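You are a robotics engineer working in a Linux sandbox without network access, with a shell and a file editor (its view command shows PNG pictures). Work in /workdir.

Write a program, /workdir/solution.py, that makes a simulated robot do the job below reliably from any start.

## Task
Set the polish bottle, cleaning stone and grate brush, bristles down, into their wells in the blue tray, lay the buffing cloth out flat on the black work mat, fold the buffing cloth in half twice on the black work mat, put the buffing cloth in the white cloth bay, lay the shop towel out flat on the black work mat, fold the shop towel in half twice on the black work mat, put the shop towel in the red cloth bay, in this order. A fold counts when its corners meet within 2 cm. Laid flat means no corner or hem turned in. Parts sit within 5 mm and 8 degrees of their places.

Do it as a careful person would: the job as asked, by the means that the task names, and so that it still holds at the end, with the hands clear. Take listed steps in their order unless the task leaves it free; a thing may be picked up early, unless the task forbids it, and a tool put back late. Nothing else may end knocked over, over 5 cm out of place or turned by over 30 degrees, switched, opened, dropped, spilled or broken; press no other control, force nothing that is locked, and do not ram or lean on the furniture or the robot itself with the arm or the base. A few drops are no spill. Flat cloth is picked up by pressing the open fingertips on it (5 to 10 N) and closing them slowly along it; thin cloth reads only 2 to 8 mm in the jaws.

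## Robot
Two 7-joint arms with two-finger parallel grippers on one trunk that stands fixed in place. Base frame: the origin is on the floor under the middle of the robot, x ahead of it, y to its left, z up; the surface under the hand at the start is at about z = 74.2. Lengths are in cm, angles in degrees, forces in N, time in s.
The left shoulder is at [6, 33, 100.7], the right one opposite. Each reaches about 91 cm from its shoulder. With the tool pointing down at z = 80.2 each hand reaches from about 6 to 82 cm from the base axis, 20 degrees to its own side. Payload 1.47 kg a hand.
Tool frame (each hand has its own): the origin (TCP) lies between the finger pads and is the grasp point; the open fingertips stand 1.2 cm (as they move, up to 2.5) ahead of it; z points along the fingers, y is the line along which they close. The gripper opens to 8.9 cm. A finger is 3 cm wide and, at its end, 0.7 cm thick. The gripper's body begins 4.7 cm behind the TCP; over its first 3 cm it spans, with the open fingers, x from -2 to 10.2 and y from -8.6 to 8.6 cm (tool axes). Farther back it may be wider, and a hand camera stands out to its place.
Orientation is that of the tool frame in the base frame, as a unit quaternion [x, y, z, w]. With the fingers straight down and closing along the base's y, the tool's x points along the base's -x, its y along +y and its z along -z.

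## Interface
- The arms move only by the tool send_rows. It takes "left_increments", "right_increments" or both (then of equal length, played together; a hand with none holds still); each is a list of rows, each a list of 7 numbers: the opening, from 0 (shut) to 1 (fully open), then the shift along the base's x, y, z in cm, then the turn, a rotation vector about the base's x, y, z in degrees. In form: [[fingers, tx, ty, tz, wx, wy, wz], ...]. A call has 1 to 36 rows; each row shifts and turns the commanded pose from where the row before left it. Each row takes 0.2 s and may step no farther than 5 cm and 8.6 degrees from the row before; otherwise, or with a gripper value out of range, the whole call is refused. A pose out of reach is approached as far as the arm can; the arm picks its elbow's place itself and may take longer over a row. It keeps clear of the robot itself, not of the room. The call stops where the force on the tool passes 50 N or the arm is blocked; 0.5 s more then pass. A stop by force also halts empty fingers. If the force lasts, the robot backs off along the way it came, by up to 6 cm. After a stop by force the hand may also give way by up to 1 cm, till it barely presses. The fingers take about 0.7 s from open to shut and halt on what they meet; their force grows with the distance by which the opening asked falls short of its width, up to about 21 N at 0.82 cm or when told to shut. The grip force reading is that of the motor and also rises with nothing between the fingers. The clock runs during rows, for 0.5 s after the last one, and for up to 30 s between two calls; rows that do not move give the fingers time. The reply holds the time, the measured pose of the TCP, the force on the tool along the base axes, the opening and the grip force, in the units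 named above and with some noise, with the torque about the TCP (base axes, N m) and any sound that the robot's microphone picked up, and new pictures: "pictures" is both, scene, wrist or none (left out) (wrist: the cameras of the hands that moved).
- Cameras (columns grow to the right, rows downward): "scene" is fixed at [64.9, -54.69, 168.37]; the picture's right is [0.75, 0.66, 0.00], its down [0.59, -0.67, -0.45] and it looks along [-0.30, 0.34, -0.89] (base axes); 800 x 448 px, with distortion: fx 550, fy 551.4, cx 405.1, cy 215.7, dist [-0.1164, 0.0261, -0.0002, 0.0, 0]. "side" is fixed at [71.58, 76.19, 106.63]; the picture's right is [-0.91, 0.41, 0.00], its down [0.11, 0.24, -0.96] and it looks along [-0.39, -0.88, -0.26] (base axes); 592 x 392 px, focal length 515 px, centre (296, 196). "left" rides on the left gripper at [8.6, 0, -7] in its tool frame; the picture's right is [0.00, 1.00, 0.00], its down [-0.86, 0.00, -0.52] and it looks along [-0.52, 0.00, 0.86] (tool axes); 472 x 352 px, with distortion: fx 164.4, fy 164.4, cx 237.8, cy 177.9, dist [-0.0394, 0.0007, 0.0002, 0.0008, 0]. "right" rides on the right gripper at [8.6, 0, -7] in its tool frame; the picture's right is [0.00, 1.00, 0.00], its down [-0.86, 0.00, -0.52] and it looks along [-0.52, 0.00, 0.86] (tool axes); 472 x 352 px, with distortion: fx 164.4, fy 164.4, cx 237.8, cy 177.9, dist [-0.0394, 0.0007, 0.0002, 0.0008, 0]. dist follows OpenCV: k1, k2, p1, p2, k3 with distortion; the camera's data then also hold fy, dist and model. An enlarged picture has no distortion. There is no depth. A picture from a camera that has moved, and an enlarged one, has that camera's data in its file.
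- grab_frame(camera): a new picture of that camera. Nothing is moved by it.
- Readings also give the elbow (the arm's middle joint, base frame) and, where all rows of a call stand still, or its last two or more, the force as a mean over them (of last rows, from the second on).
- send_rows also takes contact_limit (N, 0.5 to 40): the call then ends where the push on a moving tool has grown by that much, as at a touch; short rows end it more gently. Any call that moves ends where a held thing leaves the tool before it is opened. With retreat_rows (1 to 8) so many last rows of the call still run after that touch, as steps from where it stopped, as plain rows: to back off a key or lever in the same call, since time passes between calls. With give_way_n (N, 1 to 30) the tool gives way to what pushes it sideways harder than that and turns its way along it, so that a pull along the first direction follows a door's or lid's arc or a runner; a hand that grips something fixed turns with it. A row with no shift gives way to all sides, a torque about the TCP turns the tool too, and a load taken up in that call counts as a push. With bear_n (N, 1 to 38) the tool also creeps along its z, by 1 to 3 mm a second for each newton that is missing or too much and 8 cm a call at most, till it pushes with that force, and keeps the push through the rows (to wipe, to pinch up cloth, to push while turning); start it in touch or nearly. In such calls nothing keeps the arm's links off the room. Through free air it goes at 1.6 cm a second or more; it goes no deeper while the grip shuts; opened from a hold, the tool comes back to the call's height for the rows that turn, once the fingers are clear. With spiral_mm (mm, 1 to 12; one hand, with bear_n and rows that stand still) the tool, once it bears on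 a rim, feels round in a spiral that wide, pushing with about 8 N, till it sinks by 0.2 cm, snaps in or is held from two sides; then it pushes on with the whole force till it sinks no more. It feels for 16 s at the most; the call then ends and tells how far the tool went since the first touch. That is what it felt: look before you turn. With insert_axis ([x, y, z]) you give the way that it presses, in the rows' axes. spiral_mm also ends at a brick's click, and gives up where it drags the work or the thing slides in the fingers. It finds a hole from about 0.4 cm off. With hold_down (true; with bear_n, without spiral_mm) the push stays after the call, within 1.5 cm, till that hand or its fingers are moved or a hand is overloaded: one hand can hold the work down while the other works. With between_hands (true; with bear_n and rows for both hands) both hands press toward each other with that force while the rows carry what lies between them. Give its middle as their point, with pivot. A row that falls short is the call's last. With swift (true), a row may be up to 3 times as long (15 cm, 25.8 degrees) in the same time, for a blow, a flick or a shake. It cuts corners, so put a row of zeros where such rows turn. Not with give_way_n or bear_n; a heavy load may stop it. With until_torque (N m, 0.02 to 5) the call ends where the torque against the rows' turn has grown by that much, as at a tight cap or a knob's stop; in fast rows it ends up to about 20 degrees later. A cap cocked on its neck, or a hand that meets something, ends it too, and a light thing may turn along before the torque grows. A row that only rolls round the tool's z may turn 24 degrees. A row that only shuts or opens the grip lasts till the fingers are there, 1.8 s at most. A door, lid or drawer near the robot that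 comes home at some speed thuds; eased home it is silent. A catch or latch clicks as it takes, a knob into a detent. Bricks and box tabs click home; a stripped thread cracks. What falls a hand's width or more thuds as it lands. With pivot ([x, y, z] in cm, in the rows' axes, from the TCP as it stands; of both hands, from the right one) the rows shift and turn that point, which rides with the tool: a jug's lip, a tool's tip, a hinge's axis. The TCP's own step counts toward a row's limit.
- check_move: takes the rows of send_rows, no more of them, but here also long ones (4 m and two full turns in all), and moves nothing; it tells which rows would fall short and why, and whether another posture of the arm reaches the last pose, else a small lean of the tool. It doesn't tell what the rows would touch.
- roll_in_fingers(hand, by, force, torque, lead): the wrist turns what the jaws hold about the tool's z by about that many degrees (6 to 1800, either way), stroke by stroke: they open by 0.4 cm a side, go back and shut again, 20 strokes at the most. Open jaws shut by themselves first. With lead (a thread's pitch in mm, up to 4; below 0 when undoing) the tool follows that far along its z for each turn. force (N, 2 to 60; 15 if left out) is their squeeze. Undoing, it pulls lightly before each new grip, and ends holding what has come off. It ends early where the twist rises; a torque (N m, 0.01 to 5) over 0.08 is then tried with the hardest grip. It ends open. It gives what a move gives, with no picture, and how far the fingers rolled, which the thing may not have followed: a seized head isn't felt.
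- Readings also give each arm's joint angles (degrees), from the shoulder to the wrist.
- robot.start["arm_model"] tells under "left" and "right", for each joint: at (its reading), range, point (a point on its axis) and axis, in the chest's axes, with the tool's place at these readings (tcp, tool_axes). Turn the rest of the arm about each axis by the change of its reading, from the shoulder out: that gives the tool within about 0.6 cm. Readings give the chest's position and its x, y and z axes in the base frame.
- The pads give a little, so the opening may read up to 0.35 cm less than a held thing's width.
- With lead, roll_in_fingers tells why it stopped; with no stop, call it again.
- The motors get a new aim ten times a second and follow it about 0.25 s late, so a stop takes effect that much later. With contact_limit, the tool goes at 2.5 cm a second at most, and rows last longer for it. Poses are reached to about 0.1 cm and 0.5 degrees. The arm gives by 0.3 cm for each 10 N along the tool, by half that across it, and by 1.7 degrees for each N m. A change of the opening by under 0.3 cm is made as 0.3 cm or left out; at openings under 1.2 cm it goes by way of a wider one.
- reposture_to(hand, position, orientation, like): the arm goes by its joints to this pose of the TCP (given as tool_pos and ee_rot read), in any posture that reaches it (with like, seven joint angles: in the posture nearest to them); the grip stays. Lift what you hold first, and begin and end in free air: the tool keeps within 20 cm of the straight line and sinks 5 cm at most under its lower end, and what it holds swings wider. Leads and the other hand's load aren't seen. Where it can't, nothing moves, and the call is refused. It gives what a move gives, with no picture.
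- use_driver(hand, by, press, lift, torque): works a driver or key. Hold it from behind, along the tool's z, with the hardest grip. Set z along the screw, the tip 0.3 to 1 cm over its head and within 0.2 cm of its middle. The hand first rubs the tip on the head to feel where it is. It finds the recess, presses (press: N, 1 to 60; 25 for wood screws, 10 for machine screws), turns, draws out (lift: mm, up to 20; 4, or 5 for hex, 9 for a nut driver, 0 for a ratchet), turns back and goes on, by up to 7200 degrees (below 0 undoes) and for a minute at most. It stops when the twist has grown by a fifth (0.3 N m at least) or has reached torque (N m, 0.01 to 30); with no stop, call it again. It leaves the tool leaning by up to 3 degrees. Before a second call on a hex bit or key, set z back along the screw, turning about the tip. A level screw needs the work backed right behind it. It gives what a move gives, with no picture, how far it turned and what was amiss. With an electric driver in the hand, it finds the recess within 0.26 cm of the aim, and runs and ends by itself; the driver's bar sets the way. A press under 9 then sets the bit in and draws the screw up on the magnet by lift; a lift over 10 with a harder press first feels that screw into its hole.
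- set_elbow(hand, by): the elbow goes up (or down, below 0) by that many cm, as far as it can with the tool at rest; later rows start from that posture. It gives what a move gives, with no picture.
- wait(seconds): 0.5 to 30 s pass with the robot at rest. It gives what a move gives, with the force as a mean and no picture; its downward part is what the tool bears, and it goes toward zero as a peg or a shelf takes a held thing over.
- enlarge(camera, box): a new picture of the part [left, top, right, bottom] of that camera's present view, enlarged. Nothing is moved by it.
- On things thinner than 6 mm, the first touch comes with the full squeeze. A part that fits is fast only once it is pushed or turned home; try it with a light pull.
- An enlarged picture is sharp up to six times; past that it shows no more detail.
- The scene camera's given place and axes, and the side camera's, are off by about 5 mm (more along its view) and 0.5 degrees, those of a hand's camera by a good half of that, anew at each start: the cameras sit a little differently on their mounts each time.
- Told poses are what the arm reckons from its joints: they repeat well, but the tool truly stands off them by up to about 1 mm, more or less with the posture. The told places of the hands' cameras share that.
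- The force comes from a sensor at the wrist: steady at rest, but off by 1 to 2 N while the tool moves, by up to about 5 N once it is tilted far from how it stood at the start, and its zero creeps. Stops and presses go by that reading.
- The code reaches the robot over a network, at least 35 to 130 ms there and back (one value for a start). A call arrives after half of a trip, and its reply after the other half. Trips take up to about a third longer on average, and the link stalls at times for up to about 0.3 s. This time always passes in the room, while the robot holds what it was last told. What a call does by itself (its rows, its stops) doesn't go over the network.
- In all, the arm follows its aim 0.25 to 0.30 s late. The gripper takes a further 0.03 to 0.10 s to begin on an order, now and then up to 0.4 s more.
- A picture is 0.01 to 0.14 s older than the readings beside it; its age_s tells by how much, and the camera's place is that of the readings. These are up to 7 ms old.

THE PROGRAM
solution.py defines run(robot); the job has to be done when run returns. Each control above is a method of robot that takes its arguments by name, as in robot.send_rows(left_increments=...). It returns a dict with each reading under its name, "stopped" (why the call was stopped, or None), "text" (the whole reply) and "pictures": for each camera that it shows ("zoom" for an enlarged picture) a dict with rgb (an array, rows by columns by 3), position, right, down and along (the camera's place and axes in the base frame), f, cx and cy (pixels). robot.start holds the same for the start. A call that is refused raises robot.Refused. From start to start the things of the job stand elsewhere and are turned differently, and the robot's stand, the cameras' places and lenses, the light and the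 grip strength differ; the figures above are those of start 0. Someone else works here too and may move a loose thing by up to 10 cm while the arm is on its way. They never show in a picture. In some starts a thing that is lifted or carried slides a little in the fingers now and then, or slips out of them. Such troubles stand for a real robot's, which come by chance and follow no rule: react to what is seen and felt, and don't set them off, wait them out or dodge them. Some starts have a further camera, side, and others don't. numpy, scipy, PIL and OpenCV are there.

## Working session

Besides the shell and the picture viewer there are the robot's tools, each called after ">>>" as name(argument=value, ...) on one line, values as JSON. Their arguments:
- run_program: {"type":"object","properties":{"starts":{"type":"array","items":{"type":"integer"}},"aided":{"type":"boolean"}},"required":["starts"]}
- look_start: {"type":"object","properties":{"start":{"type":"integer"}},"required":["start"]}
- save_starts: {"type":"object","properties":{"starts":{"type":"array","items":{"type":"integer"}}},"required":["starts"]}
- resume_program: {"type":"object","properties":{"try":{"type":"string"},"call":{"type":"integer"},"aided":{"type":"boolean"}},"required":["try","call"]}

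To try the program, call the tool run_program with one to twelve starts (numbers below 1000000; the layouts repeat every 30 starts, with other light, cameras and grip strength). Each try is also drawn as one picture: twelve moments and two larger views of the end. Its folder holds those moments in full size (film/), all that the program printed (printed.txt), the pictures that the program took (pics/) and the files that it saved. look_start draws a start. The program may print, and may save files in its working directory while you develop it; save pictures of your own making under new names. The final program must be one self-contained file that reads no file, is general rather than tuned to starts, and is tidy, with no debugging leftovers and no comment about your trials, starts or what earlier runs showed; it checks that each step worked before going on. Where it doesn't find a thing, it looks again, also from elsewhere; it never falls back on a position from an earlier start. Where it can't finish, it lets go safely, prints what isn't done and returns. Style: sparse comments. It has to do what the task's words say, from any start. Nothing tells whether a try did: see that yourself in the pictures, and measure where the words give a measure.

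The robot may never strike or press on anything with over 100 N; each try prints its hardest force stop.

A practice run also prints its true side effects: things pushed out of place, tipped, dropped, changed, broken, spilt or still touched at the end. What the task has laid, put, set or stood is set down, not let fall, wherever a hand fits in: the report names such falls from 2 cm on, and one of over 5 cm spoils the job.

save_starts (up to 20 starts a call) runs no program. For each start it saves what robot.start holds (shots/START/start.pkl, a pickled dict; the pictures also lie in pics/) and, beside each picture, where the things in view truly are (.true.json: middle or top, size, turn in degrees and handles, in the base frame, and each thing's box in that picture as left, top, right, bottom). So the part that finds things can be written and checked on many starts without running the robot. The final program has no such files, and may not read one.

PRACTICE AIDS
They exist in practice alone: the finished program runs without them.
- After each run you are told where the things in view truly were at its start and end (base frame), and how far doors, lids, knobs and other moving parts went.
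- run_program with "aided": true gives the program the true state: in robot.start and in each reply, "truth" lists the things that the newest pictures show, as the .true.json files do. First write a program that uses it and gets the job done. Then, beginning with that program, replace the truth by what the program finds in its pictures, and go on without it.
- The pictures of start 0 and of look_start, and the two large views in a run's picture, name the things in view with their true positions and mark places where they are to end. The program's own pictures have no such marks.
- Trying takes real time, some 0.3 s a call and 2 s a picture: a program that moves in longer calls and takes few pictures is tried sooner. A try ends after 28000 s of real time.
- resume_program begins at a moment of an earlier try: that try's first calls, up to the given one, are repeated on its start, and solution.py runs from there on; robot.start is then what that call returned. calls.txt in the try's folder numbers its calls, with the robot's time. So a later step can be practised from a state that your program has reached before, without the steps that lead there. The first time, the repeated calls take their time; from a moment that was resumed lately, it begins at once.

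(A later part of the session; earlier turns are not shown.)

```bash
cd /workdir; ls; ls dev runs; cat dev/lib1.py
```

```text
dev
pics
runs
shots
solution.py
start0
view
dev:
e1.py
e10.py
e11.py
e12.py
e13.py
e14.py
e15.py
e16.py
e17.py
e18.py
e19.py
e2.py
e20.py
e21.py
e3.py
e4.py
e5.py
e6.py
e7.py
e8.py
e9.py
geo.py
last.sh
lib0.py
lib1.py
mont.py
mt.py
show.sh
summ.py
summ2.py
t1.py
zm.sh

runs:
003_start0
004_start8
005_start0
006_start0
007_start8
008_start8
009_start8
010_start8
011_start8
012_start8
013_start8
014_start8
015_start8
016_start8
017_start8
018_start8
019_start8
020_start8
021_start8
022_start8
023_start8
024_start8
025_start8
026_start8
027_start8
028_start8
029_start8
030_start8
import numpy as np, cv2, time, pickle, os
from scipy.spatial.transform import Rotation as Rot
np.set_printoptions(precision=2, suppress=True, linewidth=200)
DOWN = np.diag([-1., 1., -1.])
H = ('left', 'right')
SH = {'left': np.array([6, 33.]), 'right': np.array([6, -33.])}
def Rz(a): return Rot.from_euler('z', a, degrees=True).as_matrix()
def ori(yaw, lean=(0, 0)):
    "lean: horizontal vector, direction in which the fingers point, length in degrees"
    return Rot.from_rotvec([lean[1], -lean[0], 0], degrees=True).as_matrix() @ Rz(yaw) @ DOWN
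def heading(h, p):
    d = np.array(p[:2]) - SH[h]; return np.degrees(np.arctan2(d[1], d[0]))
def pick_yaw(h, p, yaw, period=180, near=None):
    hd = heading(h, p); lo, hi = (hd + 5, hd + 340) if h == 'left' else (hd - 340, hd - 5)
    c = [yaw + k * period for k in range(-8, 9) if lo <= yaw + k * period <= hi]
    return min(c, key=lambda a: abs(a - (near if near is not None else (lo + hi) / 2)))
class Bot:
    def __init__(s, robot):
        s.r = robot; s.last = robot.start; s.truth = {}; s.t0 = time.time()
        s.grip = {h: 1. if robot.start[h + '_opening'] > 8.5 else (0. if robot.start[h + '_opening'] < 1 else robot.start[h + '_opening'] / 8.9) for h in H}
        s.take(robot.start); s.n = 0
    def take(s, r):
        if 'left_tool_pos' in r: s.last = r
        for t in r.get('truth', []) or []: s.truth[t['name']] = t
        return r
    def pos(s, h): return np.array(s.last[h + '_tool_pos'], float)
    def R(s, h): return Rot.from_quat(s.last[h + '_ee_rot']).as_matrix()
    def lean(s, h):
        z = s.R(h)[:, 2]; n = np.hypot(z[0], z[1])
        return z[:2] / max(n, 1e-9) * np.degrees(np.arctan2(n, -z[2]))
    def yaw(s, h):
        x = (ori(0, s.lean(h)) @ DOWN).T @ s.R(h)[:, 0]; a = np.degrees(np.arctan2(-x[1], -x[0]))
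        j7 = s.last[h + '_joint angles'][6]; hd = heading(h, s.pos(h))
        guess = hd + 177 + j7 if h == 'left' else hd - 165 - j7
        return a + 360 * round((guess - a) / 360)
    def show(s, tag, hs=H):
        r = s.last
        print(tag, 't', r['time_s'], f'real {time.time()-s.t0:.0f}', 'stop', r['stopped'] and r['stopped'][28:60], *[f"| {h[0]} {s.pos(h)} yaw {s.yaw(h):.1f} F {r[h+'_ft_force']} op {r[h+'_opening']} gf {r[h+'_gripper_force']}" for h in hs])
    def rows(s, **kw):
        n = max(len(kw.get(h + '_increments', [])) for h in H)
        for i in range(0, n, 36):
            k = dict(kw)
            for h in H:
                if h + '_increments' in k:
                    k[h + '_increments'] = [[float(v) for v in row] for row in k[h + '_increments'][i:i + 36]]
                    s.grip[h] = k[h + '_increments'][-1][0]
            r = s.take(s.r.send_rows(**k))
            if r['stopped']: break
        return r
    def path(s, paths, step=4., turn=8., **kw):
        "paths: hand -> list of dict(p, yaw, lean, g, n)"
        out = {h: [] for h in paths}
        cur = {h: dict(p=s.pos(h), yaw=s.yaw(h), lean=s.lean(h), g=s.grip[h]) for h in paths}
        for i in range(len(next(iter(paths.values())))):
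            nxt = {}; n = 1
            for h, p in paths.items():
                c = cur[h]; q = dict(c); q.update({k: (np.array(v, float) if k in ('p', 'lean') else v) for k, v in p[i].items() if v is not None})
                if 'd' in q: q['p'] = q['p'] + q.pop('d')
                if 'z' in q: q['p'] = np.r_[q['p'][:2], q.pop('z')]
                n = max(n, q.pop('n', 1), int(np.ceil(np.linalg.norm(q['p'] - c['p']) / step - 1e-6)), int(np.ceil((abs(q['yaw'] - c['yaw']) + np.linalg.norm(q['lean'] - c['lean'])) / turn)))
                nxt[h] = q
            for h, q in nxt.items():
                c = cur[h]; R0 = ori(c['yaw'], c['lean'])
                for k in range(1, n + 1):
                    t = k / n; R1 = ori(c['yaw'] + t * (q['yaw'] - c['yaw']), c['lean'] + t * (q['lean'] - c['lean']))
                    out[h].append([c['g'] + t * (q['g'] - c['g']), *((q['p'] - c['p']) / n), *Rot.from_matrix(R1 @ R0.T).as_rotvec(degrees=True)]); R0 = R1
                    out[h][-1][0] = min(1, max(0, out[h][-1][0]))
            cur = nxt
        return s.rows(**{h + '_increments': v for h, v in out.items()}, **kw)
    def go(s, h, *pts, **kw): return s.path({h: list(pts)}, **kw)
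    def keep(s, name, p, r):
        if name: pickle.dump(dict(p, truth=r.get('truth'), pose={k: v for k, v in s.last.items() if k != 'pictures'}), open(f'{name}.pkl', 'wb'))
        return p
    def snap(s, cam, name=None):
        r = s.take(s.r.grab_frame(camera=cam)); return s.keep(name, r['pictures'][cam], r)
    def zoom(s, cam, box, name=None):
        r = s.take(s.r.enlarge(camera=cam, box=[int(v) for v in box])); return s.keep(name, r['pictures']['zoom'], r)
    def zoom_at(s, cam, X, rad, name=None):
        p = s.r.start['pictures'].get(cam) if s.r.start.get('pictures') else None
        if p is None:
            s.cams = getattr(s, 'cams', {})
            if cam not in s.cams: s.cams[cam] = s.snap(cam)
            p = s.cams[cam]
        d = np.array(X) - p['position']; z = d @ p['along']; u = p['cx'] + p['f'] * (d @ p['right']) / z; v = p['cy'] + p['f'] * (d @ p['down']) / z
        w = p['f'] * rad / z; hh, ww = p['rgb'].shape[:2]; k = hh / ww
        return s.zoom(cam, [max(0, u - w), max(0, v - w * k), min(ww, u + w), min(hh, v + w * k)], name)
    def cloth(s, name, tag=''):
        t = s.truth[name]; print('   ', tag, name, t['centre'], 'own', t['own_corners'], 'open', t['lies_open'], 'top', t['top_z'], {k: v for k, v in t.items() if k not in ('name', 'centre', 'own_corners', 'lies_open', 'top_z', 'box', 'corners')})
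D = dict
def aided_parts(b):
    T = b.truth; tr = np.array(T['care kit tray']['centre'][:2]); h = 'right'
    b.path({'left': [D(p=[35, 40, 104], yaw=90)]})
    for name, off, zg, w in (('polish bottle', (-12.95, 9.5), 81.5, 3.8), ('cleaning stone', (-4.05, 9.55), 78.4, 3.1), ('grate brush', (9.2, 9.55), 78.4, 2.9)):
      for attempt in range(4):
        b.snap('scene'); b.snap('right')
        t = T[name]; c = np.array(t['centre'][:2]); well = tr + off
        y1 = pick_yaw(h, well, 0)
        y0 = pick_yaw(h, c, t['yaw'] + 90, near=y1) if name != 'polish bottle' else y1
        g = (w + 2.4) / 8.9
        b.go(h, D(z=94), D(p=[*c, 94], yaw=y0, g=g)); b.snap('right')
        if np.linalg.norm(np.array(T[name]['centre'][:2]) - c) > .3: print('moved', T[name]); continue
        b.go(h, D(z=zg + 3), D(z=zg, n=3)); b.show('at ' + name, [h])
        b.go(h, D(g=0, n=3), D(n=2)); b.show('shut', [h])
        r = b.go(h, D(z=zg + 6), D(p=[*well, zg + 6], yaw=y1), D(z=zg + 2.5)); b.show('over', [h])
        if r['stopped']: b.go(h, D(z=94)); b.snap('right'); print(T[name]); continue
        b.go(h, D(p=[*well, zg - .5], yaw=y1, lean=(0, 0), n=6), contact_limit=4); b.show('down', [h])
        b.go(h, D(g=(w + 1) / 8.9, n=2), D(n=2), D(z=94))
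        b.snap('right'); print(T[name]); break
def tip(w): return 2.52 - 5.4 + np.sqrt(5.4 ** 2 - ((w - 1.9) / 2) ** 2)
def both(b, pts, half, cy, yaws=(270, -270), **kw):
    return b.path({h: [D(p=[q[0], cy + s * half, q[1]], yaw=y, lean=(0, 0), **(q[2] if len(q) > 2 else {})) for q in pts] for h, s, y in zip(H, (1, -1), yaws)}, **kw)
ZB = [100, 60, 372, 260]
def shut(b, h):
    for k in range(3):
        b.rows(**{h + '_increments': [[0] * 7]})
        if b.last[h + '_gripper_force'] > 12: return
        print('weak', b.last[h + '_opening'], b.last[h + '_gripper_force'])
        b.rows(**{h + '_increments': [[(b.last[h + '_opening'] + .4) / 8.9] + [0] * 6]})
def plough(b, spots, w=3.8, z=74.2, thick=.1, force=5, share=1., n=4, high=81, mid=1.55, lean0=None, zoom=False):
    "spots: hand -> (inner pad xy, unit vector to the outer finger, yaw)"
    tilt = np.degrees(thick / (w + .7)); P = {}
    for h, (inner, out, yaw) in spots.items():
        out = np.array(out, float); lean = -out * tilt + (lean0[h] if lean0 else 0)
        P[h] = (np.array(inner) + out * w / 2 - lean * np.pi / 180 * tip(w), out, yaw, lean)
    b.path({h: [D(z=max(high, b.pos(h)[2])), D(p=[*c, high], yaw=yaw, g=w / 8.9, lean=lean), D(z=z + thick + tip(w) + .8)] for h, (c, out, yaw, lean) in P.items()})
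    for h, (c, out, yaw, lean) in P.items():
        b.go(h, D(p=[*c, z + tip(w) - .6], yaw=yaw, lean=lean, n=6), contact_limit=3)
        if zoom: b.zoom(h, ZB)
        k = -(share - .5) * np.r_[out, 0]
        b.go(h, D(n=2), D(g=mid / 8.9, d=k * (w - mid), n=n), bear_n=force)
        if zoom: b.zoom(h, ZB)
        shut(b, h); b.show('pinched', [h])
        if zoom: b.zoom(h, ZB)
SS = list(zip(H, (1, -1)))
def pinch(b, spots, w=3.5, z=74.3, force=6, share=1., n=6, high=81, mid=.7, lean0=None, tilt=0):
    "spots: hand -> (inner pad xy, unit vector to the outer finger, yaw)"
    P = {}
    for h, (inner, out, yaw) in spots.items():
        out = np.array(out, float); lean = -out * tilt + (np.array(lean0[h]) if lean0 else 0)
        P[h] = (np.array(inner) + out * w / 2, out, yaw, lean)
    b.path({h: [D(z=max(high, b.pos(h)[2])), D(p=[*c, high], yaw=yaw, g=w / 8.9, lean=lean), D(z=z + tip(w) + .8), D(z=z + tip(w) + .05, n=2)] for h, (c, out, yaw, lean) in P.items()})
    b.path({h: [D(n=3), D(g=mid / 8.9, d=-(share - .5) * np.r_[out, 0] * (w - mid), n=n)] for h, (c, out, yaw, lean) in P.items()}, bear_n=force); b.show('half', list(P))
    b.path({h: [D(g=0)] for h in P})
    for h in P:
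        if b.last[h + '_gripper_force'] < 9:
            print('weak0', b.last[h + '_opening'], b.last[h + '_gripper_force']); b.go(h, D(g=(b.last[h + '_opening'] + .4) / 8.9)); b.go(h, D(g=0))
    b.show('pinched', list(P))
def taut(b, most=2.5, back=.25):
    u = b.pos('left') - b.pos('right'); d0 = np.linalg.norm(u); u /= d0
    b.path({h: [D(d=s * u * most / 2, n=int(most / .25))] for h, s in SS}, contact_limit=2); b.show('taut')
    F = (np.array(b.last['right_ft_force']) - b.last['left_ft_force']) @ u / 2
    b.path({h: [D(d=-s * u * max(0, F - .5) * .04, n=2)] for h, s in SS}); b.show('eased')
    d = np.linalg.norm(b.pos('left') - b.pos('right')); print('span', d0, d); return d / 2
def lay_flat(b, N, mx, my):
    Y = (180, -180); w = 4.2; m = 1.1
    b.path({h: [D(z=96)] for h in H}); both(b, [(42, 96)], 13, 22, Y); b.snap('left'); b.cloth(N)
    c = np.array(b.truth[N]['own_corners'])[:, :2]; u = (c[3] - c[2]) / np.linalg.norm(c[3] - c[2]); o = np.array([u[1], -u[0]]); a = np.degrees(np.arctan2(-u[0], u[1]))
    pinch(b, {'left': (c[3] - (w + m) * u - 1.2 * o, u, 180 + a), 'right': (c[2] + (w + m) * u - 1.2 * o, -u, -180 + a)}, z=74.1, w=w, n=8)
    if min(b.last[h + '_opening'] for h in H) < .1: return
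    half = np.linalg.norm(b.pos('left') - b.pos('right')) / 2; cy = (b.pos('left') + b.pos('right'))[1] / 2
    both(b, [(45, 80)], half, cy, Y); half = taut(b)
    both(b, [(43, 86), (35, 104)], half, cy, Y); b.cloth(N)
    both(b, [(mx - 15, 103), (mx - 15, 103, D(n=3))], half, my, Y); b.snap('scene'); b.cloth(N)
    both(b, [(mx - 11.5, 99.5), (mx + 7, 81.5), (mx + 12, 78.4)], half, my, Y, step=2); b.show('laid')
    both(b, [(mx + 12.6, 76.9, D(n=4))], half - .5, my, Y, step=2)
    b.path({h: [D(n=1), D(g=(w + .3) / 8.9, d=[0, s * (.55 + (w + .1) / 2), 0], n=7)] for h, s in SS}, bear_n=3); b.show('open')
    b.path({h: [D(d=[0, 0, 3])] for h in H}); both(b, [(mx + 4, 92)], 13, my, Y); b.snap('left'); b.cloth(N)
    return True
def fold1(b, N, mx, my):
    Y = (270, -270); w = 4.6
    both(b, [(mx, 88)], 13, my, Y)
    c = np.array(b.truth[N]['own_corners'])[:, :2]; L = (c[0] + c[3]) / 2; R = (c[1] + c[2]) / 2
    pinch(b, {'left': (L + [-w / 2, -1.6], (1, 0), 270), 'right': (R + [-w / 2, 1.6], (1, 0), -270)}, share=.5, w=w, n=9)
    if min(b.last[h + '_opening'] for h in H) < .1: return
    half = np.linalg.norm(b.pos('left') - b.pos('right')) / 2; cy = (b.pos('left') + b.pos('right'))[1] / 2; x = L[0]
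    both(b, [(x, 79)], half, cy, Y); half = taut(b)
    both(b, [(x, 91), (mx - 13, 94, D(n=6)), (mx - 13, 90.3, D(n=4))], half, cy, Y, step=3); b.snap('scene'); b.cloth(N)
    pts = [(mx - 8, 88.2, 0), (mx - 4, 85, 10), (mx + 2, 80.5, 25), (mx + 6.5, 77.2, 35)]
    b.path({h: [D(p=[q[0], cy + s * half, q[1]], lean=(-q[2], 0)) for q in pts] for h, s in SS}, step=1.5); b.show('laid')
    b.path({h: [D(g=1.6 / 8.9, d=[.6, 0, .3], n=2), D(d=[3, 0, 1.5], n=3)] for h, s in SS})
    b.path({h: [D(d=[0, 0, 3])] for h in H}); both(b, [(mx + 2, 88)], 11, my, Y); b.snap('left'); b.snap('right'); b.cloth(N)
    return True
def corner_tcp(P, o, th, w):
    o = np.array(o, float); s, c = np.sin(np.radians(th)), np.cos(np.radians(th))
    return np.array(P) - tip(w) * np.r_[-o * s, -c] - 1.5 * np.r_[o * c, -s]
def pinch2(b, spots, w=4.6, force=6, n=9, mid=.7, high=83):
    "spots: hand -> (low corner xyz, outward, lean angle, yaw)"
    P = {h: (corner_tcp(p, o, th, w), -np.array(o, float) * th, y) for h, (p, o, th, y) in spots.items()}
    b.path({h: [D(z=max(high, b.pos(h)[2])), D(p=[*c[:2], high], yaw=y, g=w / 8.9, lean=l), D(p=c + [0, 0, .8]), D(p=c + [0, 0, .05], n=2)] for h, (c, l, y) in P.items()}); b.show('at', list(P))
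    b.path({h: [D(n=3), D(g=mid / 8.9, n=n)] for h in P}, bear_n=force); b.show('half', list(P))
    b.path({h: [D(g=0)] for h in P})
    for h in P:
        if b.last[h + '_gripper_force'] < 9:
            print('weak0', b.last[h + '_opening'], b.last[h + '_gripper_force']); b.go(h, D(g=(b.last[h + '_opening'] + .4) / 8.9)); b.go(h, D(g=0))
    b.show('pinched', list(P))
def fold2_lay(b, N, my, dy=1):
    P0 = {h: b.pos(h) for h in H}; L0 = {h: b.lean(h) for h in H}
    b.path({h: [D(d=[0, 0, 4])] for h in H}, step=2); b.zoom('right', ZB); b.zoom('left', ZB)
    b.path({h: [D(d=[0, 0, 10])] for h in H}, step=2); b.show('up'); b.zoom('right', ZB); b.zoom('left', ZB); b.cloth(N)
    pts = [(-8, 15, 0), (-8, 13.5, 0), (-3, 11.4, 0), (1, 8.2, 10), (7, 3.7, 20), (11.5, .6, 25)]
    b.path({h: [D(p=[P0[h][0], my + dy * q[0], P0[h][2] + q[1]], lean=L0[h] + (0, -dy * q[2])) for q in pts] for h in H}, step=1.5); b.show('laid'); b.zoom('right', ZB); b.cloth(N)
    b.path({h: [D(g=1.8 / 8.9, d=[0, dy * .6, .3], n=2), D(d=[0, dy * 3, 1.5], n=3)] for h, s in SS})
    b.path({h: [D(d=[0, 0, 3]), D(d=[s * 3, s * 10, 6])] for h, s in SS}); b.snap('left'); b.snap('right'); b.cloth(N)
def lay_flat(b, N, mx, my, rel=2.5):
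    Y = (270, -90); w = 4.4; m = 3.3
    b.path({h: [D(z=96)] for h in H}); both(b, [(42, 96)], 13, 22, Y); b.snap('left'); b.cloth(N)
    c = np.array(b.truth[N]['own_corners'])[:, :2]; u = (c[3] - c[2]) / np.linalg.norm(c[3] - c[2]); o = np.array([u[1], -u[0]]); a = np.degrees(np.arctan2(-u[0], u[1]))
    pinch(b, {'left': (c[3] - 1.7 * u - m * o, o, 270 + a), 'right': (c[2] + 1.7 * u - m * o, o, -90 + a)}, z=74.1, w=w, n=9, tilt=1.2); b.zoom('left', ZB); b.zoom('right', ZB)
    if min(b.last[h + '_opening'] for h in H) < .1: return
    half = np.linalg.norm(b.pos('left') - b.pos('right')) / 2; cy = (b.pos('left') + b.pos('right'))[1] / 2
    both(b, [(43, 80)], half, cy, Y); half = taut(b, 3)
    both(b, [(42, 86), (35, 104)], half, cy, Y)
    both(b, [(mx - 18, 104), (mx - 18, 104, D(n=3))], half, my, Y); b.cloth(N)
    both(b, [(mx - 13, 101.5), (mx + 5, 84), (mx + 11, 76.8 + rel)], half, my, Y, step=2); b.show('laid'); b.zoom('left', ZB); b.cloth(N)
    b.path({h: [D(g=4 / 8.9, d=[2, 0, 0]), D(d=[1, 0, 1], n=2)] for h in H}); b.zoom('left', ZB); b.zoom('right', ZB)
    both(b, [(mx + 4, 92)], 13, my, Y); b.snap('right'); b.cloth(N)
    return True
def press_drag(b, spots, force=3, w=0., z=74.3):
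    "spots: hand -> (xy, shift, yaw)"
    b.path({h: [D(z=max(81, b.pos(h)[2])), D(p=[*p, 81], yaw=y, g=w / 8.9, lean=(0, 0)), D(z=z + tip(max(w, 1.9)) + .8), D(z=z + tip(max(w, 1.9)) + .05, n=2)] for h, (p, d, y) in spots.items()})
    n = int(max(np.linalg.norm(d) for p, d, y in spots.values()) / .5) + 1
    b.path({h: [D(n=2), D(d=[*d, 0], n=n)] for h, (p, d, y) in spots.items()}, bear_n=force); b.show('dragged', list(spots))
    b.path({h: [D(d=[0, 0, .6], n=2), D(d=[0, 0, 4])] for h in spots})
def fold1(b, N, mx, my, xc):
    Y = (270, -90); w = 4.6
    both(b, [(mx, 86)], 13, my, Y); b.snap('right')
    c = np.array(b.truth[N]['own_corners'])[:, :2]; L = (c[0] + c[3]) / 2; R = (c[1] + c[2]) / 2
    pinch(b, {'left': (L + [-w / 2, -1.6], (1, 0), 270), 'right': (R + [-w / 2, 1.6], (1, 0), -90)}, share=.5, w=w, n=9); b.snap('left'); b.cloth(N)
    if min(b.last[h + '_opening'] for h in H) < .1: return
    half = np.linalg.norm(b.pos('left') - b.pos('right')) / 2; cy = (b.pos('left') + b.pos('right'))[1] / 2; x = L[0]
    both(b, [(x, 79)], half, cy, Y); half = taut(b)
    both(b, [(x, 91), (xc - 19.5, 94, D(n=6)), (xc - 19.5, 90.3, D(n=4))], half, cy, Y, step=3); b.snap('scene'); b.cloth(N)
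    pts = [(xc - 14.5, 88.2, 0), (xc - 10.5, 85, 10), (xc - 4.5, 80.5, 25), (xc, 77.2, 35)]
    b.path({h: [D(p=[q[0], cy + s * half, q[1]], lean=(-q[2], 0)) for q in pts] for h, s in SS}, step=1.5); b.show('laid')
    b.path({h: [D(g=1.6 / 8.9, d=[.6, 0, .3], n=2), D(d=[3, 0, 1.5], n=3)] for h, s in SS})
    b.path({h: [D(d=[0, 0, 3])] for h in H}); both(b, [(xc - 6, 92)], 12, my, Y); b.snap('right'); b.cloth(N)
    return True
def finish_grip(b, hands):
    b.path({h: [D(d=-.22 * b.R(h)[:, 2], n=2)] for h in hands}); b.path({h: [D(g=0)] for h in hands})
    for k in range(3):
        weak = [h for h in hands if b.last[h + '_gripper_force'] < 11]
        if not weak: break
        print('weak', [(b.last[h + '_opening'], b.last[h + '_gripper_force']) for h in weak])
        b.path({h: [D(g=(b.last[h + '_opening'] + .4) / 8.9)] for h in weak}); b.path({h: [D(g=0)] for h in weak})
    b.show('pinched', hands)
def pinch(b, spots, w=4.6, z=74.3, force=6.5, share=1., n=9, high=81, mid=.7, tilt=0):
    P = {}
    for h, (inner, out, yaw) in spots.items():
        out = np.array(out, float); P[h] = (np.array(inner) + out * w / 2, out, yaw, -out * tilt)
    b.path({h: [D(z=max(high, b.pos(h)[2])), D(p=[*c, high], yaw=yaw, g=w / 8.9, lean=lean), D(z=z + tip(w) + .8), D(z=z + tip(w) + .05, n=2)] for h, (c, out, yaw, lean) in P.items()})
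    b.path({h: [D(n=3), D(g=mid / 8.9, d=-(share - .5) * np.r_[out, 0] * (w - mid), n=n)] for h, (c, out, yaw, lean) in P.items()}, bear_n=force); b.show('half', list(P))
    finish_grip(b, list(P))
def pinch2(b, spots, w=4.6, force=6, n=9, mid=.7, high=83):
    P = {h: (corner_tcp(p, o, th, w), -np.array(o, float) * th, y) for h, (p, o, th, y) in spots.items()}
    b.path({h: [D(z=max(high, b.pos(h)[2])), D(p=[*c[:2], high], yaw=y, g=w / 8.9, lean=l), D(p=c + [0, 0, .8]), D(p=c + [0, 0, .05], n=2)] for h, (c, l, y) in P.items()})
    b.path({h: [D(n=3), D(g=mid / 8.9, n=n)] for h in P}, bear_n=force); b.show('half', list(P))
    finish_grip(b, list(P))
def fold2_lay(b, N, yc, dy=1):
    "yc: where the crease ends"
    P0 = {h: b.pos(h) for h in H}; L0 = {h: b.lean(h) for h in H}
    b.path({h: [D(d=[0, 0, 3])] for h in H}, step=2); taut(b, 1.5); b.zoom('right', ZB); b.zoom('left', ZB); P1 = {h: b.pos(h) for h in H}
    b.path({h: [D(z=P0[h][2] + 14.2)] for h in H}, step=2); b.show('up'); b.zoom('right', ZB); b.zoom('left', ZB); b.cloth(N)
    pts = [(-18, 15, 10), (-18, 13.4, 10), (-13.5, 11.4, 10), (-9.5, 8.2, 12), (-4, 3.7, 20), (0, .6, 28)]
    b.path({h: [D(p=[P1[h][0], yc + dy * q[0], P0[h][2] + q[1]], lean=L0[h] + (0, -dy * q[2])) for q in pts] for h in H}, step=1.5); b.show('laid'); b.zoom('right', ZB); b.cloth(N)
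    if b.pos('left')[2] > 80: print(b.last['text']); return
    b.path({h: [D(g=1.8 / 8.9, d=[0, dy * .6, .3], n=2), D(d=[0, dy * 3, 1.5], n=3)] for h, s in SS})
    b.path({h: [D(d=[0, 0, 3]), D(d=[s * 1, s * 10, 8], lean=(0, 0))] for h, s in SS}); b.snap('left'); b.snap('right'); b.cloth(N)
```

```bash
cd /workdir; cat dev/e18.py; cat dev/geo.py dev/mt.py dev/last.sh dev/zm.sh dev/show.sh
```

```text
def run(robot):
    b = Bot(robot); N = 'buffing cloth'; my = -9.9; h = 'right'
    press_drag(b, {h: ([36.9, my], (1.2, 0), 0)}, force=2.5, z=74.4)
    b.go(h, D(p=[38.2, my, 80], g=.6)); b.zoom(h, [100, 20, 372, 220], 'z1'); b.cloth(N)
    b.path({'left': [D(p=[54, -5, 90], yaw=180, lean=(-12, 0))], 'right': [D(p=[35, my, 86], lean=(12, 0))]})
    pinch2(b, {'left': ([48.9, my, 74.4], (1, 0), 14, 180), 'right': ([34.9, my, 74.3], (-1, 0), 14, 0)})
    b.zoom('right', ZB); b.zoom('left', ZB)
    if min(b.last[h + '_opening'] for h in H) < .1: return
    fold2_lay(b, N, 0)
import numpy as np, cv2, pickle, json
np.set_printoptions(precision=2, suppress=True, linewidth=200)
def proj(p, X):
    X = np.asarray(X, float); d = X - np.asarray(p['position'])
    z = d @ np.asarray(p['along']); x = d @ np.asarray(p['right']) / z; y = d @ np.asarray(p['down']) / z
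    if p.get('dist') is not None:
        k1, k2, p1, p2, k3 = p['dist']; r2 = x * x + y * y; k = 1 + r2 * (k1 + r2 * (k2 + r2 * k3))
        x, y = x * k + 2 * p1 * x * y + p2 * (r2 + 2 * x * x), y * k + p1 * (r2 + 2 * y * y) + 2 * p2 * x * y
    return np.stack([p['cx'] + p['f'] * x, p['cy'] + p.get('fy', p['f']) * y], -1)
def ortho(p, x0, x1, y0, y1, z, res=10):
    xs = np.arange(x0, x1, 1 / res); ys = np.arange(y0, y1, 1 / res)
    X, Y = np.meshgrid(xs, ys, indexing='ij')
    uv = proj(p, np.stack([X, Y, np.full_like(X, z)], -1)).astype(np.float32)
    return cv2.remap(p['rgb'], uv[..., 0] - .5, uv[..., 1] - .5, cv2.INTER_CUBIC)
def load(f):
    if f.endswith('.pkl'): return pickle.load(open(f, 'rb'))
    p = json.load(open(f[:-4] + '.json')); p['rgb'] = cv2.imread(f)[:, :, ::-1].copy(); return p
import sys, cv2, numpy as np
# usage: mt.py out cols width files...
out, cols, w = sys.argv[1], int(sys.argv[2]), int(sys.argv[3])
ims = []
for f in sys.argv[4:]:
    im = cv2.imread(f); h = int(im.shape[0] * w / im.shape[1])
    im = cv2.resize(im, (w, h), interpolation=cv2.INTER_CUBIC if w > im.shape[1] else cv2.INTER_AREA)
    cv2.putText(im, f.split('/')[-1][:-4], (4, 14), 0, .5, (0, 255, 255), 1); ims.append(im)
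rows = []
for i in range(0, len(ims), cols):
    r = ims[i:i + cols]; H = max(x.shape[0] for x in r)
    r = [np.vstack([x, np.zeros((H - x.shape[0], w, 3), np.uint8)]) for x in r]
    r += [np.zeros((H, w, 3), np.uint8)] * (cols - len(r)); rows.append(np.hstack(r))
cv2.imwrite(out, np.vstack(rows))
cd /workdir; d=$(ls -d runs/* | tail -1); python3 dev/mt.py view/m.png ${2:-4} ${3:-360} $(ls $d/pics/*.png | tail -$1); tail -1 $d/calls.txt
cd /workdir; d=$(ls -d runs/* | tail -1); python3 dev/mt.py view/m.png ${1:-4} ${2:-360} $(ls $d/pics/*.png | grep -E "${3:-zoom}")
d=$(ls -d runs/* | tail -1); echo $d; cut -c1-${1:-330} $d/printed.txt | sed 's/the force on the tool changed by as much as was asked; the commanded pose now lies on the row.s line, as far along as the tool got/TOUCH/'; tail -1 $d/calls.txt
```

```bash
cd /workdir; ls -la --time-style=full-iso dev | tail -40; tail -12 solution.py; cat dev/e21.py
```

```text
total 152
drwxr-xr-x 2 agent agent  4096 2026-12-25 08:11:33.029994435 +0000 .
drwxr-xr-x 8 agent agent  4096 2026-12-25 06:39:41.893179233 +0000 ..
-rw-r--r-- 1 agent agent  1412 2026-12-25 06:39:17.671909438 +0000 e1.py
-rw-r--r-- 1 agent agent  1693 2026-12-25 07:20:09.847371047 +0000 e10.py
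-rw-r--r-- 1 agent agent   847 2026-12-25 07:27:29.337284036 +0000 e11.py
-rw-r--r-- 1 agent agent  1063 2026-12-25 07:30:15.732400514 +0000 e12.py
-rw-r--r-- 1 agent agent  1426 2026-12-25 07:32:31.063580977 +0000 e13.py
-rw-r--r-- 1 agent agent  1476 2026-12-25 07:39:44.986992403 +0000 e14.py
-rw-r--r-- 1 agent agent   105 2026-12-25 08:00:59.413357503 +0000 e15.py
-rw-r--r-- 1 agent agent   583 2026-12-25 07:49:37.257332570 +0000 e16.py
-rw-r--r-- 1 agent agent   410 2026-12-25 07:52:54.636476787 +0000 e17.py
-rw-r--r-- 1 agent agent   580 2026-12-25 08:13:05.790060106 +0000 e18.py
-rw-r--r-- 1 agent agent  1186 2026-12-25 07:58:59.445377652 +0000 e19.py
-rw-r--r-- 1 agent agent    74 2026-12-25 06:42:38.068039314 +0000 e2.py
-rw-r--r-- 1 agent agent   388 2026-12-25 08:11:33.032869365 +0000 e20.py
-rw-r--r-- 1 agent agent  1167 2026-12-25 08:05:17.654274359 +0000 e21.py
-rw-r--r-- 1 agent agent   481 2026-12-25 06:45:02.377190947 +0000 e3.py
-rw-r--r-- 1 agent agent   801 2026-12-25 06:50:40.204466966 +0000 e4.py
-rw-r--r-- 1 agent agent  1344 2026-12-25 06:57:46.297218867 +0000 e5.py
-rw-r--r-- 1 agent agent   504 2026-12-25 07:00:53.645225715 +0000 e6.py
-rw-r--r-- 1 agent agent   634 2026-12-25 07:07:45.737376710 +0000 e7.py
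-rw-r--r-- 1 agent agent  1000 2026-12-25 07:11:44.473249502 +0000 e8.py
-rw-r--r-- 1 agent agent  1112 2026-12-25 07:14:18.024763047 +0000 e9.py
-rw-r--r-- 1 agent agent  1101 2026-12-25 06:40:47.937522598 +0000 geo.py
-rw-r--r-- 1 agent agent   142 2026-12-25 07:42:51.229922792 +0000 last.sh
-rw-r--r-- 1 agent agent  3399 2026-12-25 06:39:17.670010498 +0000 lib0.py
-rw-r--r-- 1 agent agent 19706 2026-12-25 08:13:05.785384051 +0000 lib1.py
-rw-r--r-- 1 agent agent   400 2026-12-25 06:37:38.292645412 +0000 mont.py
-rw-r--r-- 1 agent agent   722 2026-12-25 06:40:26.582503121 +0000 mt.py
-rw-r--r-- 1 agent agent   241 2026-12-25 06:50:40.202720346 +0000 show.sh
-rw-r--r-- 1 agent agent   570 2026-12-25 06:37:38.077174708 +0000 summ.py
-rw-r--r-- 1 agent agent   963 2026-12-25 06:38:03.878465867 +0000 summ2.py
-rw-r--r-- 1 agent agent   537 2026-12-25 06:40:47.940130608 +0000 t1.py
-rw-r--r-- 1 agent agent   132 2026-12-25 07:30:15.736597983 +0000 zm.sh
    if b.pos('left')[2] > 80: print(b.last['text']); return
    b.path({h: [D(g=1.8 / 8.9, d=[0, dy * .6, .3], n=2), D(d=[0, dy * 3, 1.5], n=3)] for h, s in SS})
    b.path({h: [D(d=[0, 0, 3]), D(d=[s * 1, s * 10, 8], lean=(0, 0))] for h, s in SS}); b.snap('left'); b.snap('right'); b.cloth(N)
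def run(robot):
    b = Bot(robot); N = 'buffing cloth'; my = -9.9; h = 'right'
    press_drag(b, {h: ([36.9, my], (1.2, 0), 0)}, force=2.5, z=74.4)
    b.go(h, D(p=[38.2, my, 80], g=.6)); b.zoom(h, [100, 20, 372, 220], 'z1'); b.cloth(N)
    b.path({'left': [D(p=[54, -5, 90], yaw=180, lean=(-12, 0))], 'right': [D(p=[35, my, 86], lean=(12, 0))]})
    pinch2(b, {'left': ([48.9, my, 74.4], (1, 0), 14, 180), 'right': ([34.9, my, 74.3], (-1, 0), 14, 0)})
    b.zoom('right', ZB); b.zoom('left', ZB)
    if min(b.last[h + '_opening'] for h in H) < .1: return
    fold2_lay(b, N, 0)
def run(robot):
    b = Bot(robot); N = 'buffing cloth'; mx, my = 45.6, -11.1
    b.show = lambda *a: None
    def C(): b.zoom('scene', [0, 0, 800, 448]); return np.array(b.truth[N]['own_corners'])[:, :2]
    c = C()
    for k, (w, f) in enumerate(((4, 9.5), (3.4, 9.5), (4.6, 6), (4.6, 9.5), (4, 9.5))):
        L = (c[0] + c[3]) / 2; R = (c[1] + c[2]) / 2
        pinch(b, {'left': (L + [-w / 2, -1.6], (1, 0), 270), 'right': (R + [-w / 2, 1.6], (1, 0), -90)}, share=.5, w=w, n=9, force=f, high=79)
        op = [(b.last[h + '_opening'], b.last[h + '_gripper_force']) for h in H]; c1 = C()
        print(w, f, op, 'left', c1[0, 0] - b.pos('left')[0], c1[3, 0] - b.pos('left')[0], 'right', c1[1, 0] - b.pos('right')[0], c1[2, 0] - b.pos('right')[0])
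        b.path({h: [D(g=(w + .3) / 8.9, n=6)] for h in H}, bear_n=4); b.path({h: [D(d=[0, 0, 2], n=2)] for h in H}); c = C(); b.cloth(N)
        if k % 2 == 0: press_drag(b, {'left': (c[3] + [-1.6, -2], (2.5, .2), 270), 'right': (c[2] + [-1.6, 2], (2.5, -.2), -90)})
        else: press_drag(b, {'left': (c[0] + [1.6, -2], (-2.5, .2), 270), 'right': (c[1] + [1.6, 2], (-2.5, -.2), -90)})
        c = C(); b.cloth(N)
```

>>> resume_program(try="runs/030_start8", call=69, aided=true)

```text
start 8: the program ran to its end; ended at 131 s after 12 calls; force stops 0; side effects: buff cloth is still touched; picture: runs/031_start8/film.png
truly, at the start (base frame, cm): polish bottle middle [54.2, -4.1, 80.1], turned 105.0 degrees; cleaning stone middle [52.4, -17.3, 76.3], turned -41.0 degrees; grate brush middle [35.8, -12.0, 76.1], turned 14.0 degrees; buffing cloth middle [37.0, 22.6, 74.6], its own corners [[26.5, 36.2, 74.1], [28.3, 9.6, 74.1], [46.9, 9.1, 74.1], [46.5, 35.3, 74.1]], 62% lying open; black work mat top [45.6, -11.1, 74.2], turned -90.0 degrees; white cloth bay top [36.6, -45.3, 74.3], turned -90.0 degrees; shop towel middle [62.3, 23.3, 74.9], its own corners [[54.3, 36.2, 74.1], [50.6, 10.3, 74.2], [72.7, 11.2, 74.1], [72.6, 36.9, 74.1]], 61% lying open; red cloth bay top [54.6, -45.3, 74.3], turned -90.0 degrees; care kit tray middle [45.6, -42.1, 75.5], turned -90.0 degrees
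truly, at the end (base frame, cm): polish bottle middle [32.7, -32.6, 80.3], turned 105.0 degrees; cleaning stone middle [41.6, -32.6, 76.5], turned -89.0 degrees; grate brush middle [54.8, -32.6, 76.4], turned 90.0 degrees; buffing cloth middle [40.6, -10.6, 74.5], its own corners [[34.3, 2.6, 74.6], [32.3, -21.0, 74.9], [32.2, -21.2, 74.8], [34.5, 1.3, 74.6]], 47% lying open; black work mat top [45.6, -11.1, 74.2], turned -90.0 degrees; white cloth bay top [36.6, -45.3, 74.3], turned -90.0 degrees; shop towel middle [62.3, 23.3, 74.9], its own corners [[54.3, 36.2, 74.1], [50.6, 10.3, 74.2], [72.7, 11.2, 74.1], [72.6, 36.9, 74.1]], 61% lying open; red cloth bay top [54.6, -45.3, 74.3], turned -90.0 degrees; care kit tray middle [45.6, -42.1, 75.5], turned -90.0 degrees
dragged t 119.0 real 5 stop None | r [38.07 -9.94 76.8 ] yaw 0.1 F [-1.4, -0.4, 4.4] op 0.0 gf 16.8
     buffing cloth [41.9, -10.2, 74.4] own [[35.2, 4.2, 74.9], [35.3, -23.5, 75.0], [35.2, -23.8, 74.9], [35.3, 3.5, 74.8]] open 0.52 top 75.5 {}
half t 129.1 real 20 stop None | l [48.08 -9.74 76.99] yaw 180.2 F [-0.5, 3.7, 5.3] op 0.57 gf 1.0 | r [35.91 -9.68 77.11] yaw -0.2 F [0.5, 1.1, 5.8] op 0.73 gf 3.1
pinched t 131.1 real 25 stop None | l [48.   -9.86 76.94] yaw 180.0 F [-0.6, 0.1, 1.2] op 0.0 gf 16.5 | r [35.78 -9.84 77.21] yaw -0.2 F [1.0, 0.9, 1.7] op 0.21 gf 21.3
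```

```bash
cd /workdir; ls runs/031_start8/pics runs/031_start8/film; sh dev/last.sh 3 3 472
```

```text
runs/031_start8/film:
00_86s.png
01_94s.png
02_94s.png
03_100s.png
04_107s.png
05_107s.png
06_114s.png
07_114s.png
08_122s.png
09_129s.png
10_129s.png
11_131s.png

runs/031_start8/pics:
091_zoom.json
091_zoom.png
097_zoom.json
097_zoom.png
104_zoom.json
104_zoom.png
105_zoom.json
105_zoom.png
81 131.2 s enlarge
```

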